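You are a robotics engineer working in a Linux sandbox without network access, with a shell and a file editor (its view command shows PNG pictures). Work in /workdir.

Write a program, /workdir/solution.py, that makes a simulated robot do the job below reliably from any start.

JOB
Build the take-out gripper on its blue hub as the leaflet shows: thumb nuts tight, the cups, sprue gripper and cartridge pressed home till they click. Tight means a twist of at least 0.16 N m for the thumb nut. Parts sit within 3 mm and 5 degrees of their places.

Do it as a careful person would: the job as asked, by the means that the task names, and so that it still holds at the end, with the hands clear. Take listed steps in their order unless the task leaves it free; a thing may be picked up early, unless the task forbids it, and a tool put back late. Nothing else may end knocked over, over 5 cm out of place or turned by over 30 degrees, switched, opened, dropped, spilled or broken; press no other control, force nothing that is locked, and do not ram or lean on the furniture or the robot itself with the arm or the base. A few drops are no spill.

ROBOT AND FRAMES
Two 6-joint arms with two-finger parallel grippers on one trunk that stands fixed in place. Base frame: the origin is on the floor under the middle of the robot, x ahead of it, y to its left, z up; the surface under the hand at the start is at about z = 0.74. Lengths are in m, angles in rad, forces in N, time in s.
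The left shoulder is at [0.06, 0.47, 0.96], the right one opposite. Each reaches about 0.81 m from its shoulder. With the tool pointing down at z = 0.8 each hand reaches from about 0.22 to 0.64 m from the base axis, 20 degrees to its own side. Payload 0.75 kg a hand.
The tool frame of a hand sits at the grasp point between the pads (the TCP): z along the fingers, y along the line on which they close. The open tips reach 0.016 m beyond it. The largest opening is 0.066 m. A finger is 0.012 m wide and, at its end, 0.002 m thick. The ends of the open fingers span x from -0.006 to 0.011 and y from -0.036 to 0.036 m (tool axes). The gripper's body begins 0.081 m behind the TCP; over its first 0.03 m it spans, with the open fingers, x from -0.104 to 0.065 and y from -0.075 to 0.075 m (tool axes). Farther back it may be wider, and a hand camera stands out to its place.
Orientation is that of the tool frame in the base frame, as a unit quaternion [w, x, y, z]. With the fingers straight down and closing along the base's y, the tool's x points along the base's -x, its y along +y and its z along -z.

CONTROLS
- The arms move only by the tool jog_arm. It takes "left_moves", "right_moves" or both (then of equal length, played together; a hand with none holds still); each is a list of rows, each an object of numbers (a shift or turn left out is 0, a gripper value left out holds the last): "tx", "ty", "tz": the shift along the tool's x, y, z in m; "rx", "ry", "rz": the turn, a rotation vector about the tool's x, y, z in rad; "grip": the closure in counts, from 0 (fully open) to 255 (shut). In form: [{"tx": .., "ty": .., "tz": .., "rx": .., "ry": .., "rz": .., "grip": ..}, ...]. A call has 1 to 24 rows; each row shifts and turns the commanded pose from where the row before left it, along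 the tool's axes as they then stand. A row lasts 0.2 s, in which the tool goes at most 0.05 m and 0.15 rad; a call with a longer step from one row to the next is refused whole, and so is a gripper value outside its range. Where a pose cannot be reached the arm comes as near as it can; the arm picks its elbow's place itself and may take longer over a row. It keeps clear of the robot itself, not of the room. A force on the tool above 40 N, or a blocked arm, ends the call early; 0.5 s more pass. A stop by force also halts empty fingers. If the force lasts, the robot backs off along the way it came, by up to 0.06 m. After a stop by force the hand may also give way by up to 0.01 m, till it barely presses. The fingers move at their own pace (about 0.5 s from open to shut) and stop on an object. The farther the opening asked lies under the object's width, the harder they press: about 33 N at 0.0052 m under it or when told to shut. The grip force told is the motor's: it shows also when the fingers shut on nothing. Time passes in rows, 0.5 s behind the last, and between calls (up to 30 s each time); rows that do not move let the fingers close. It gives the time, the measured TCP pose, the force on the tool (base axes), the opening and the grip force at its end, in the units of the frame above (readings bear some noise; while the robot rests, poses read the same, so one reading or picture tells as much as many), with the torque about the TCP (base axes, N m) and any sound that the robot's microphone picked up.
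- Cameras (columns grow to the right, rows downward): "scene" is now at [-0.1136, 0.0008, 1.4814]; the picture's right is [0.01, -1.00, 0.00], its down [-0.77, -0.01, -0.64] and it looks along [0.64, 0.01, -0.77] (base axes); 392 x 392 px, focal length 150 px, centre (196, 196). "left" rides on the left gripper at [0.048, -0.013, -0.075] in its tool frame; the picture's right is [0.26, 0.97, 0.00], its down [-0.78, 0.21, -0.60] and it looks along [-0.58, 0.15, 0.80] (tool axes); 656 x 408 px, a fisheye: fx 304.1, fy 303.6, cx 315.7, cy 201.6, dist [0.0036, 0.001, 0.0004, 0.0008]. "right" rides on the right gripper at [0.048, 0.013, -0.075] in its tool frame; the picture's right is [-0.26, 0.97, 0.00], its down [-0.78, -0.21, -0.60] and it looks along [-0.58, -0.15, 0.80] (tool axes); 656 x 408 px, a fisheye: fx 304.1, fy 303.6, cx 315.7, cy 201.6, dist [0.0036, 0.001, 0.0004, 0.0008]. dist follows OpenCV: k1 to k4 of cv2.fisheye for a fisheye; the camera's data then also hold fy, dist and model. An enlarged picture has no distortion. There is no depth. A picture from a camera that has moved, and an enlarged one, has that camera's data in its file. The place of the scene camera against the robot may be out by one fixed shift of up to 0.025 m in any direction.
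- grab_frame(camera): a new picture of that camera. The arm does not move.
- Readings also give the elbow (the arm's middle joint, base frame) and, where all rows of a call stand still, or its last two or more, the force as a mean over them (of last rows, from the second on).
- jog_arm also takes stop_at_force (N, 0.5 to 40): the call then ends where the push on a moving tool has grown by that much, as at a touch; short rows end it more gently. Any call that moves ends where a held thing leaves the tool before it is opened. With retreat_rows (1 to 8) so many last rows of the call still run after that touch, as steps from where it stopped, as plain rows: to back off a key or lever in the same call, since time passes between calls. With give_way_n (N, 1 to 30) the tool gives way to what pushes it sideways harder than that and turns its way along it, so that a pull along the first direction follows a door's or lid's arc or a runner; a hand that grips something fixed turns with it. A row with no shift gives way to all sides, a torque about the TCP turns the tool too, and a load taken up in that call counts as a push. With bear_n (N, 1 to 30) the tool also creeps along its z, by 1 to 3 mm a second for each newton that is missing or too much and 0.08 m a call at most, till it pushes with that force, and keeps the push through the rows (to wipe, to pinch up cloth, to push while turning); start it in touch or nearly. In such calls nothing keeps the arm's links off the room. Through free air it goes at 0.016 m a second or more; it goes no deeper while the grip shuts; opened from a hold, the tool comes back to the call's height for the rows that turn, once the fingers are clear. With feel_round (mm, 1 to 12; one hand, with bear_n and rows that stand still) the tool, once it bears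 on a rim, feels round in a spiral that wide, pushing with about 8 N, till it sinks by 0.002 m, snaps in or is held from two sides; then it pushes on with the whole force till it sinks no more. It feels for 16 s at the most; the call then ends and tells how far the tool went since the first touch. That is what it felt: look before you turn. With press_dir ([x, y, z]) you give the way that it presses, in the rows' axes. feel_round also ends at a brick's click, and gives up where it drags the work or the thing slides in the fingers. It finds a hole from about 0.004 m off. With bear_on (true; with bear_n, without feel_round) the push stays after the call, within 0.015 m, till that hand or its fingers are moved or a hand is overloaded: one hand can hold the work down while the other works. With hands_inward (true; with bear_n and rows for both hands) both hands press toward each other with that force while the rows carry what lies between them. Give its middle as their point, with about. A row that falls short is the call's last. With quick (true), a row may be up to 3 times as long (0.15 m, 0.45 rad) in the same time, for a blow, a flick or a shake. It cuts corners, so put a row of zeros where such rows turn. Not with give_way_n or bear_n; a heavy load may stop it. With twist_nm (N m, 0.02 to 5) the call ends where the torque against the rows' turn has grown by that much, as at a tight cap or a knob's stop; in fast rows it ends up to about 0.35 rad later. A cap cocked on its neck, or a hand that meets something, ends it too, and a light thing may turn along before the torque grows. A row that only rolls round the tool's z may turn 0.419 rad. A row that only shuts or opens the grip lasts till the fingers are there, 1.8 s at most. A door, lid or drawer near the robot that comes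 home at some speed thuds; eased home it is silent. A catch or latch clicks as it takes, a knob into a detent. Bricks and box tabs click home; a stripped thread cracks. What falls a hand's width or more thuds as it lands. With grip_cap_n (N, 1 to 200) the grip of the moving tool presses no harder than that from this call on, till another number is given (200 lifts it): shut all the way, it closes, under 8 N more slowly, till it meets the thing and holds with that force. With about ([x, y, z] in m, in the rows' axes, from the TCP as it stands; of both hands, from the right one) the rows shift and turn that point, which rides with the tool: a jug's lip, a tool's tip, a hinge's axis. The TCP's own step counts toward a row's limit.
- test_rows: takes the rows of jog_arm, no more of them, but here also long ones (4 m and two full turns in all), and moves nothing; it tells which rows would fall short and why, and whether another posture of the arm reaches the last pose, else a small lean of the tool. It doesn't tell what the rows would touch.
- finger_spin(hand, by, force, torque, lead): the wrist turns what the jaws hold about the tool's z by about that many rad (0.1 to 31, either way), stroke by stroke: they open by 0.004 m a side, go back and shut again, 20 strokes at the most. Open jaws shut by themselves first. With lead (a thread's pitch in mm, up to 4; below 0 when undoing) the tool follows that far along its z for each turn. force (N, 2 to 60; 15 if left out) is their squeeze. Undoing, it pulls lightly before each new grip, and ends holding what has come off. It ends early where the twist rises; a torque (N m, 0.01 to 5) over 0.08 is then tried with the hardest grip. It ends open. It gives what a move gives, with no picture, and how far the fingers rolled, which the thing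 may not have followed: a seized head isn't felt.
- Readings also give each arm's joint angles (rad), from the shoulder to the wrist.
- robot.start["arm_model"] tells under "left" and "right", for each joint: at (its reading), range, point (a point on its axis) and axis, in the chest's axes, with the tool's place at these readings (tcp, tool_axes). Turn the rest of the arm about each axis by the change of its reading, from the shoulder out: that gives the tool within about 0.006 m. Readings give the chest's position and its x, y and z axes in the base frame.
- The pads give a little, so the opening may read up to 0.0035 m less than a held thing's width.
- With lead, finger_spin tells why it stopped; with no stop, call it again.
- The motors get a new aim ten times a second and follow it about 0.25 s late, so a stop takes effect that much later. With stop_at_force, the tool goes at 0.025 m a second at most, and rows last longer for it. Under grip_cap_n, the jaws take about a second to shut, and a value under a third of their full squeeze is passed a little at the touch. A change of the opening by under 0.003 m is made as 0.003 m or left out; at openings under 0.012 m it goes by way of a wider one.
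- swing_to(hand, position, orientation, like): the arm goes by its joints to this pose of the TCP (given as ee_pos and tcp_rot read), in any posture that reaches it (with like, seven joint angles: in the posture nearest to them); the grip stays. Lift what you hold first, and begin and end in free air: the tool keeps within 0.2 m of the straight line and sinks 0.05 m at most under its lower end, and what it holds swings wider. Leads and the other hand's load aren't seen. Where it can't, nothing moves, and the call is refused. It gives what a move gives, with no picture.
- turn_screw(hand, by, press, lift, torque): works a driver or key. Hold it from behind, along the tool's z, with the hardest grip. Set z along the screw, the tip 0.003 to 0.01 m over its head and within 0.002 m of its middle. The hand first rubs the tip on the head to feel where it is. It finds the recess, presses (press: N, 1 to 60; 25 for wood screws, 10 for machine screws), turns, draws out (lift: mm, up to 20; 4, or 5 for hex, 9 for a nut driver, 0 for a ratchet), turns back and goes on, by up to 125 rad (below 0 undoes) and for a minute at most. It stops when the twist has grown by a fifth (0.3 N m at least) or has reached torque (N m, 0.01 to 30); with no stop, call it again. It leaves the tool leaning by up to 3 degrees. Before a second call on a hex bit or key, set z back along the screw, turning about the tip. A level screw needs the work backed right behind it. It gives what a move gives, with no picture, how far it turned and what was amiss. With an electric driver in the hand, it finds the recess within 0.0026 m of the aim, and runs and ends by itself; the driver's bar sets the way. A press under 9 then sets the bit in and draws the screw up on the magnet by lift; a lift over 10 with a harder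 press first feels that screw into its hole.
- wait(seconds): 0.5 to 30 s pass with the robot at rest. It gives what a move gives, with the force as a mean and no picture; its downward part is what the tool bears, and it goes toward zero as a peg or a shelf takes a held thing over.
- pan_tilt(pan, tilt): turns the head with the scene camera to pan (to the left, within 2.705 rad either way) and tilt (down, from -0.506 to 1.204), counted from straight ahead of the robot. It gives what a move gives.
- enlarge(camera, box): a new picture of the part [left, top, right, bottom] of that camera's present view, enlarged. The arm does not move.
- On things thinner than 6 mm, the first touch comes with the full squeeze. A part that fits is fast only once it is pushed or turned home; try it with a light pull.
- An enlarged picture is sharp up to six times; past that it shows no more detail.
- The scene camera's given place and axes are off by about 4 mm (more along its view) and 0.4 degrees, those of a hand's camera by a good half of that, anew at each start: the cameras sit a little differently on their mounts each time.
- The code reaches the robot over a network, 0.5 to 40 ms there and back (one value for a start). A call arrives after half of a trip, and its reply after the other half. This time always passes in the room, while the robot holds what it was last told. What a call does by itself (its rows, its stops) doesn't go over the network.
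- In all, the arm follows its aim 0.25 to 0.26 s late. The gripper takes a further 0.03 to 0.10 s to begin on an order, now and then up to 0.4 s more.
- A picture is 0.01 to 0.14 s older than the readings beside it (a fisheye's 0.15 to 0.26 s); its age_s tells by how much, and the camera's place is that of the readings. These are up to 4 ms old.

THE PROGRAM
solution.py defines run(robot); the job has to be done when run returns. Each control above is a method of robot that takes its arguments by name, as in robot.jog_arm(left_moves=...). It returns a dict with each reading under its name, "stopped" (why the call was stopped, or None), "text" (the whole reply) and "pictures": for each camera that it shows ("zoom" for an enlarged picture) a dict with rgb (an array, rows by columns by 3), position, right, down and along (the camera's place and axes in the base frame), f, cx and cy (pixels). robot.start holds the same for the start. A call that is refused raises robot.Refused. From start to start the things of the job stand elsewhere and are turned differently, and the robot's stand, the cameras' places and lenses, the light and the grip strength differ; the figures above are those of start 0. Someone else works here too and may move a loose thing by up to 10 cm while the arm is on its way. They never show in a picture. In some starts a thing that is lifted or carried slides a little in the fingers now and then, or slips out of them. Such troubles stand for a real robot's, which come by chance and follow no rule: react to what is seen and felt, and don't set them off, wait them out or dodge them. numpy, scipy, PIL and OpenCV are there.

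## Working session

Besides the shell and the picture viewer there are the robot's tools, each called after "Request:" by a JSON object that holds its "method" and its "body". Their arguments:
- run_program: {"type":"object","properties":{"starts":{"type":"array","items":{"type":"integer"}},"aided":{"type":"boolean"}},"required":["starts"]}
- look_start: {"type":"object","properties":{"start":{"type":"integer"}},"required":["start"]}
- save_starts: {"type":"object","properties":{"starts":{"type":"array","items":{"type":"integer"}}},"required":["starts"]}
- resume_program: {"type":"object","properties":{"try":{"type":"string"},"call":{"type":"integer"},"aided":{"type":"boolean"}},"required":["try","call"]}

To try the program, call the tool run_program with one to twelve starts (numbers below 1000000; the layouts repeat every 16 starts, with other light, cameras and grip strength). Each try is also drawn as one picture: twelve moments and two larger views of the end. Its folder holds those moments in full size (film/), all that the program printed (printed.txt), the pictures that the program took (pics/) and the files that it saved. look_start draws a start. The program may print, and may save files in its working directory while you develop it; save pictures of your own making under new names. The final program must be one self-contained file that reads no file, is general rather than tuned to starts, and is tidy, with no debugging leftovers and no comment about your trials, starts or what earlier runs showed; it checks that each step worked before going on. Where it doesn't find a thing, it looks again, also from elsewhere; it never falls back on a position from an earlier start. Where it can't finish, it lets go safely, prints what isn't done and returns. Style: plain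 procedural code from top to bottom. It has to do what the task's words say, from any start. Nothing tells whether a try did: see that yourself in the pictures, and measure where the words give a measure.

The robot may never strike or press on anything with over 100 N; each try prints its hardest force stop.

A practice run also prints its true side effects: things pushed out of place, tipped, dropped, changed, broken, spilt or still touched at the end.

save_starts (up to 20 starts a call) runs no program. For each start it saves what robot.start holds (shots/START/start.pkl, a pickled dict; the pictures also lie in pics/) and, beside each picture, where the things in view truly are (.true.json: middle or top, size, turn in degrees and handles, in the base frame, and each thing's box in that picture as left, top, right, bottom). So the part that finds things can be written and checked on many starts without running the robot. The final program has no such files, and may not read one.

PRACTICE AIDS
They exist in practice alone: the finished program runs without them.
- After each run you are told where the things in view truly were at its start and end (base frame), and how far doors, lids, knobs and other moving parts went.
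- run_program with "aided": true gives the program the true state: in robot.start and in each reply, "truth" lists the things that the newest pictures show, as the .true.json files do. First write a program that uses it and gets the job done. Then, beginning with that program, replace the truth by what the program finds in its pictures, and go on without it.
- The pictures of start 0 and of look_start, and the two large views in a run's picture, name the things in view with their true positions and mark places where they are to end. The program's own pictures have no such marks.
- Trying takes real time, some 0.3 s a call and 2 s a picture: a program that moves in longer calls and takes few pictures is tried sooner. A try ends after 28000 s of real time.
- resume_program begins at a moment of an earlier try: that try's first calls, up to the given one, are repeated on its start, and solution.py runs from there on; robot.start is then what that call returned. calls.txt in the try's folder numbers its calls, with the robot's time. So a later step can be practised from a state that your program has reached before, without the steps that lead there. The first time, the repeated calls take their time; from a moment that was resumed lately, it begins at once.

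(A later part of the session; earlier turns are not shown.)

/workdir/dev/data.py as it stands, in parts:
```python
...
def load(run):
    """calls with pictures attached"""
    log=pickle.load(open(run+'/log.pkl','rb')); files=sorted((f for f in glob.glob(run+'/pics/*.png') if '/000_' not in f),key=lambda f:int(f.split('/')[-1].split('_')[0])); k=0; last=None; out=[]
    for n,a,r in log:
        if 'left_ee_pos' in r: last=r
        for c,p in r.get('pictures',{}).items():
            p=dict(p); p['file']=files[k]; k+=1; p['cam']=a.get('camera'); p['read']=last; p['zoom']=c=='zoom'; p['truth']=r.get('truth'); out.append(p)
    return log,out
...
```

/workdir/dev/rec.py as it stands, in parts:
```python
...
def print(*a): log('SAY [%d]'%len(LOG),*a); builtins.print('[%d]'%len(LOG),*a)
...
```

View /tmp/last.png

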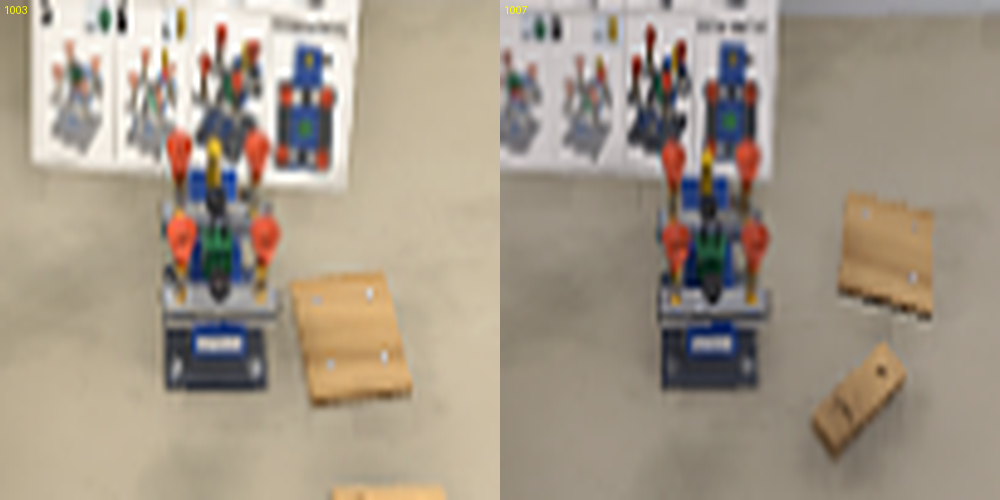

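View /tmp/sv1001.png

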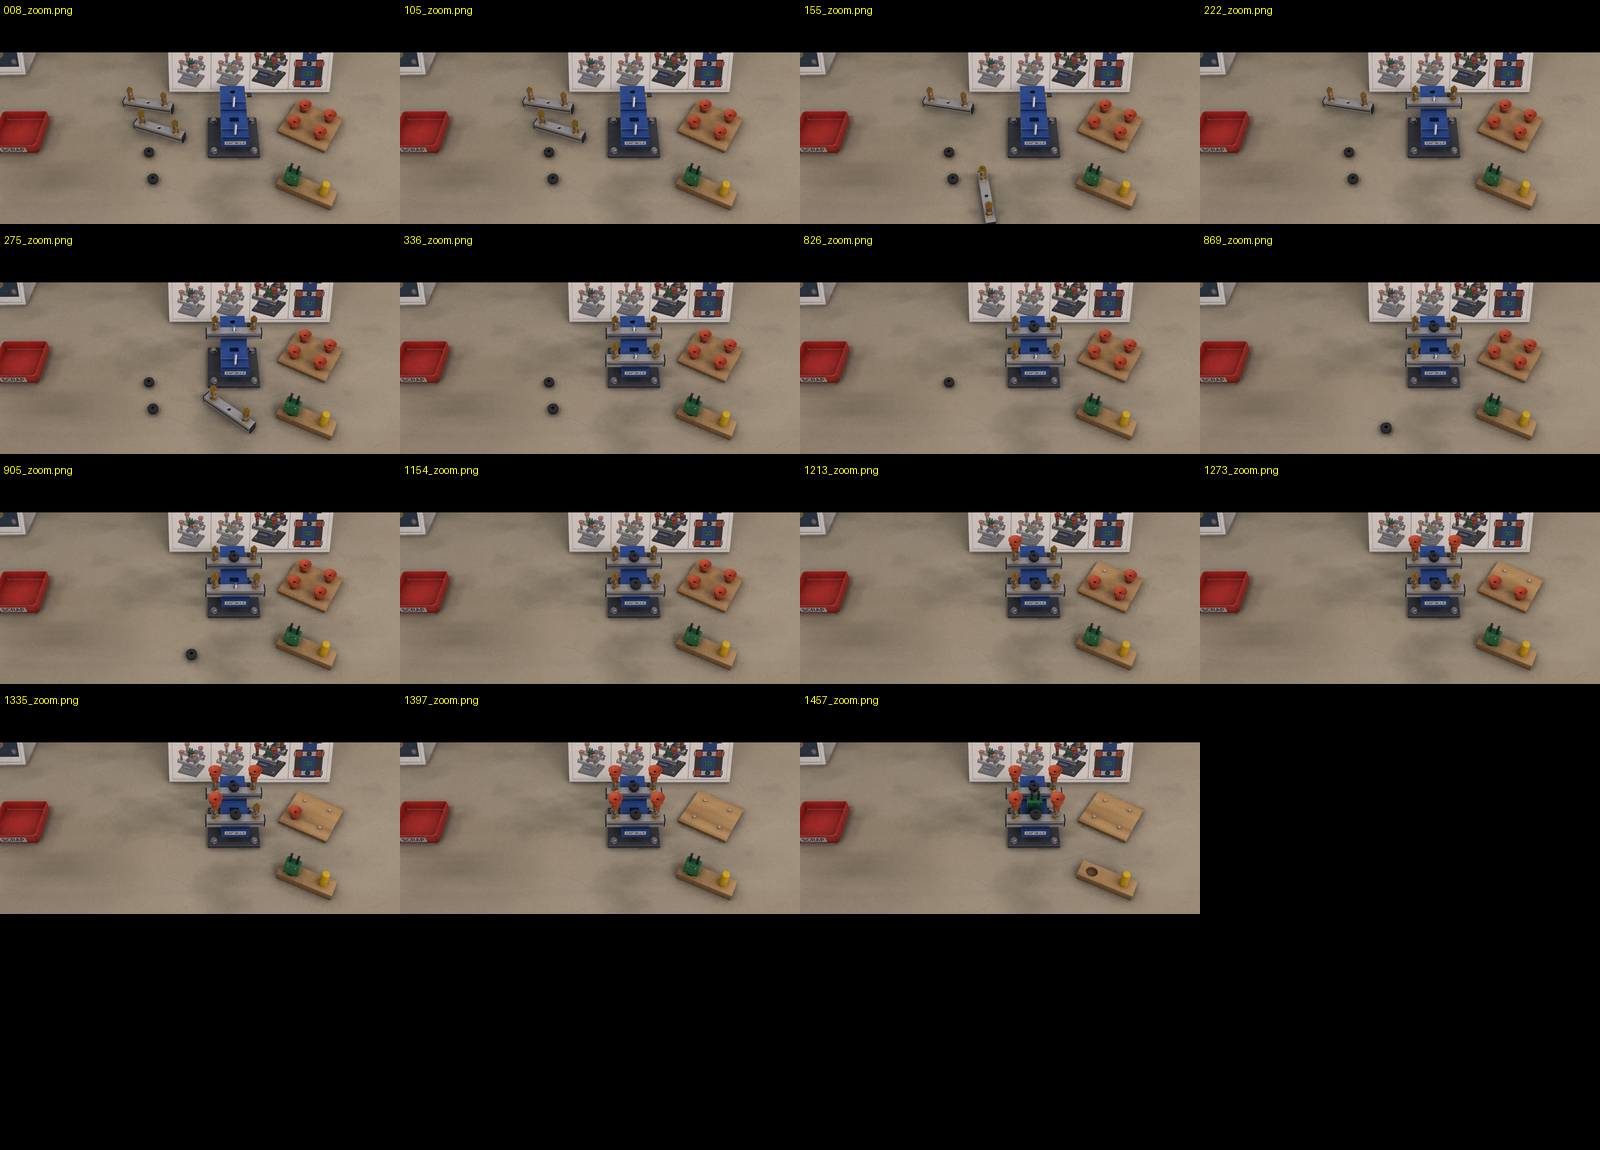

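View /tmp/sv1006.png

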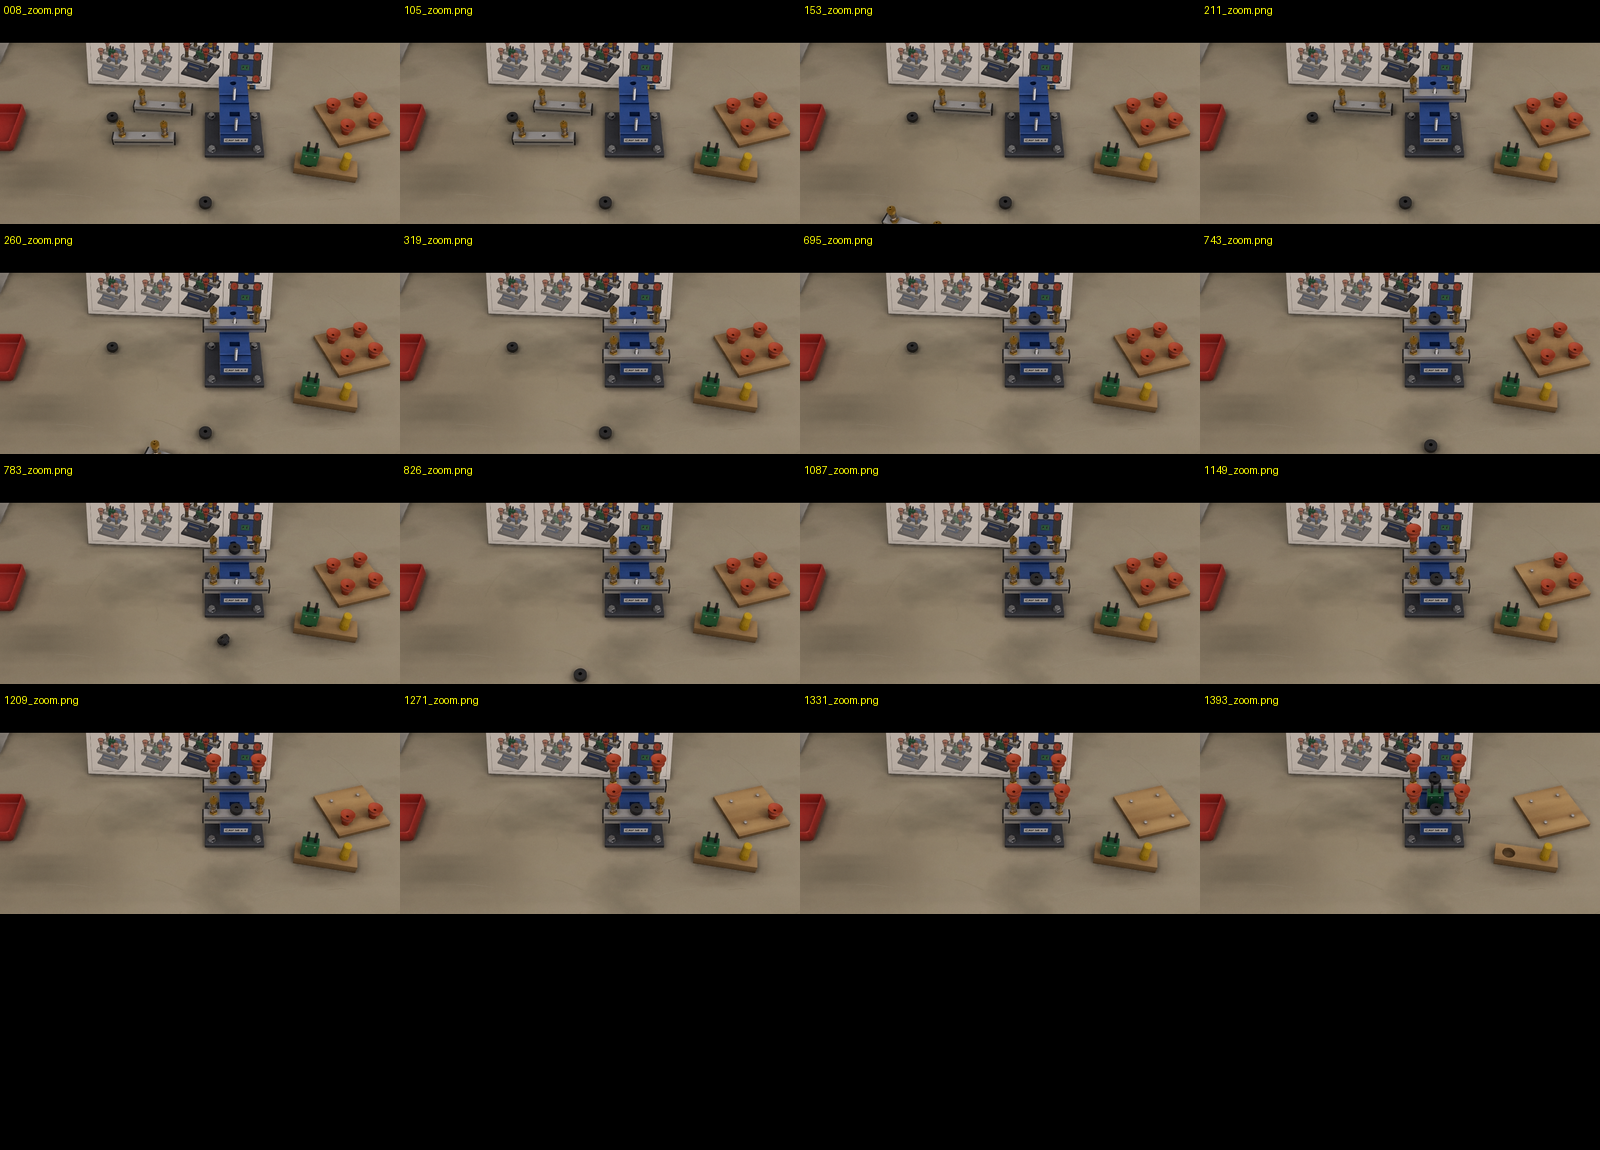

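```bash
cd /workdir && diff <(sed -n '/^def tighten/,/^def seat_part/p' src_035/58_job.py | grep -v '# DBG$') <(sed -n '/^def tighten/,/^def seat_part/p' solution.py) && echo "tighten unchanged"; cat > /tmp/q.py <<'EOF'
import pickle,glob,numpy as np
lows=[]
for d in sorted(glob.glob('/workdir/runs/035_start*')):
    L=pickle.load(open(d+'/log.pkl','rb')); groups=[]; prev=-99
    for i,(n,k,r) in enumerate(L):
        if 'twist_nm' in k:
            if i-prev>45: groups.append([])
            groups[-1].append((k['twist_nm'],r['stopped'],r['right_ft_torque'][2])); prev=i
    out=[]
    for g in groups:
        tail=[]
        for t,s,z in g[::-1]:
            if not (s and 'torque' in s) and z<=0.25: break
            tail.append((t,z,bool(s)))
        out.append(' '.join('%.2f/%.2f%s'%(t,z,'' if s else '*') for t,z,s in tail[::-1])); lows.append(max([t for t,z,s in tail if s]+[0]))
    print(d[-7:],' | '.join(out))
print('lowest hardest stop',min(lows), [s for g in groups for t,s,z in g if s][-1])
EOF
python3 /tmp/q.py; md5sum solution.py runs/036_start1000/solution.py; python3 dev/final.py /tmp/check.py >/dev/null; cmp /tmp/check.py solution.py && echo same
```

```text
tighten unchanged
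start75 0.20/-0.15 0.24/-0.13 0.28/-0.10 0.28/-0.12 | 0.20/-0.19 0.24/-0.29 0.28/-0.12 0.28/-0.08
start84 0.20/-0.21 0.24/-0.06 0.28/-0.11 0.28/-0.07 | 0.20/-0.26 0.24/-0.20 0.28/-0.15 0.28/-0.16
start85 0.20/-0.33 0.24/-0.18 0.28/-0.05 0.28/-0.11 | 0.20/-0.20 0.24/-0.16 0.28/-0.12 0.28/-0.10
start86 0.20/-0.23 0.24/-0.17 0.28/-0.13 0.28/0.37* | 0.20/-0.19 0.24/-0.07 0.28/-0.15 0.28/0.28*
start87 0.20/0.26* 0.24/-0.06 0.28/-0.15 0.28/-0.11 | 0.20/-0.19 0.24/-0.17 0.28/-0.16 0.28/-0.12
start88 0.20/-0.25 0.24/-0.22 0.28/-0.12 0.28/-0.14 | 0.20/0.29* 0.24/-0.25 0.28/-0.13 0.28/-0.11
start89 0.20/-0.27 0.24/-0.01 0.28/-0.30 0.28/-0.15 | 0.20/-0.31 0.24/-0.14 0.28/-0.14 0.28/-0.16
start90 0.20/-0.23 0.24/-0.14 0.28/-0.08 0.28/-0.13 | 0.20/-0.25 0.24/-0.16 0.28/-0.15 0.28/-0.12
start91 0.20/-0.19 0.24/-0.17 0.28/-0.19 0.28/-0.11 | 0.20/-0.29 0.24/-0.26 0.28/-0.17 0.28/-0.15
start92 0.20/-0.22 0.24/-0.16 0.28/0.32* 0.28/-0.11 | 0.20/-0.28 0.24/-0.23 0.28/-0.21 0.28/-0.18
start93 0.20/-0.17 0.24/-0.14 0.28/-0.10 0.28/0.28* | 0.20/-0.20 0.24/-0.21 0.28/-0.14 0.28/-0.16
start94 0.20/-0.22 0.24/-0.04 0.28/-0.07 0.28/-0.15 | 0.20/-0.34 | 0.20/-0.23 0.24/-0.13 0.28/-0.11 0.28/-0.13 0.28/-0.15
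lowest hardest stop 0.2 stopped in row 4 (right hand): the torque grew by the amount asked; the commanded pose is now the measured one
7c50935af04a2f886d02b9514013ee60  solution.py
7c50935af04a2f886d02b9514013ee60  runs/036_start1000/solution.py
same
```

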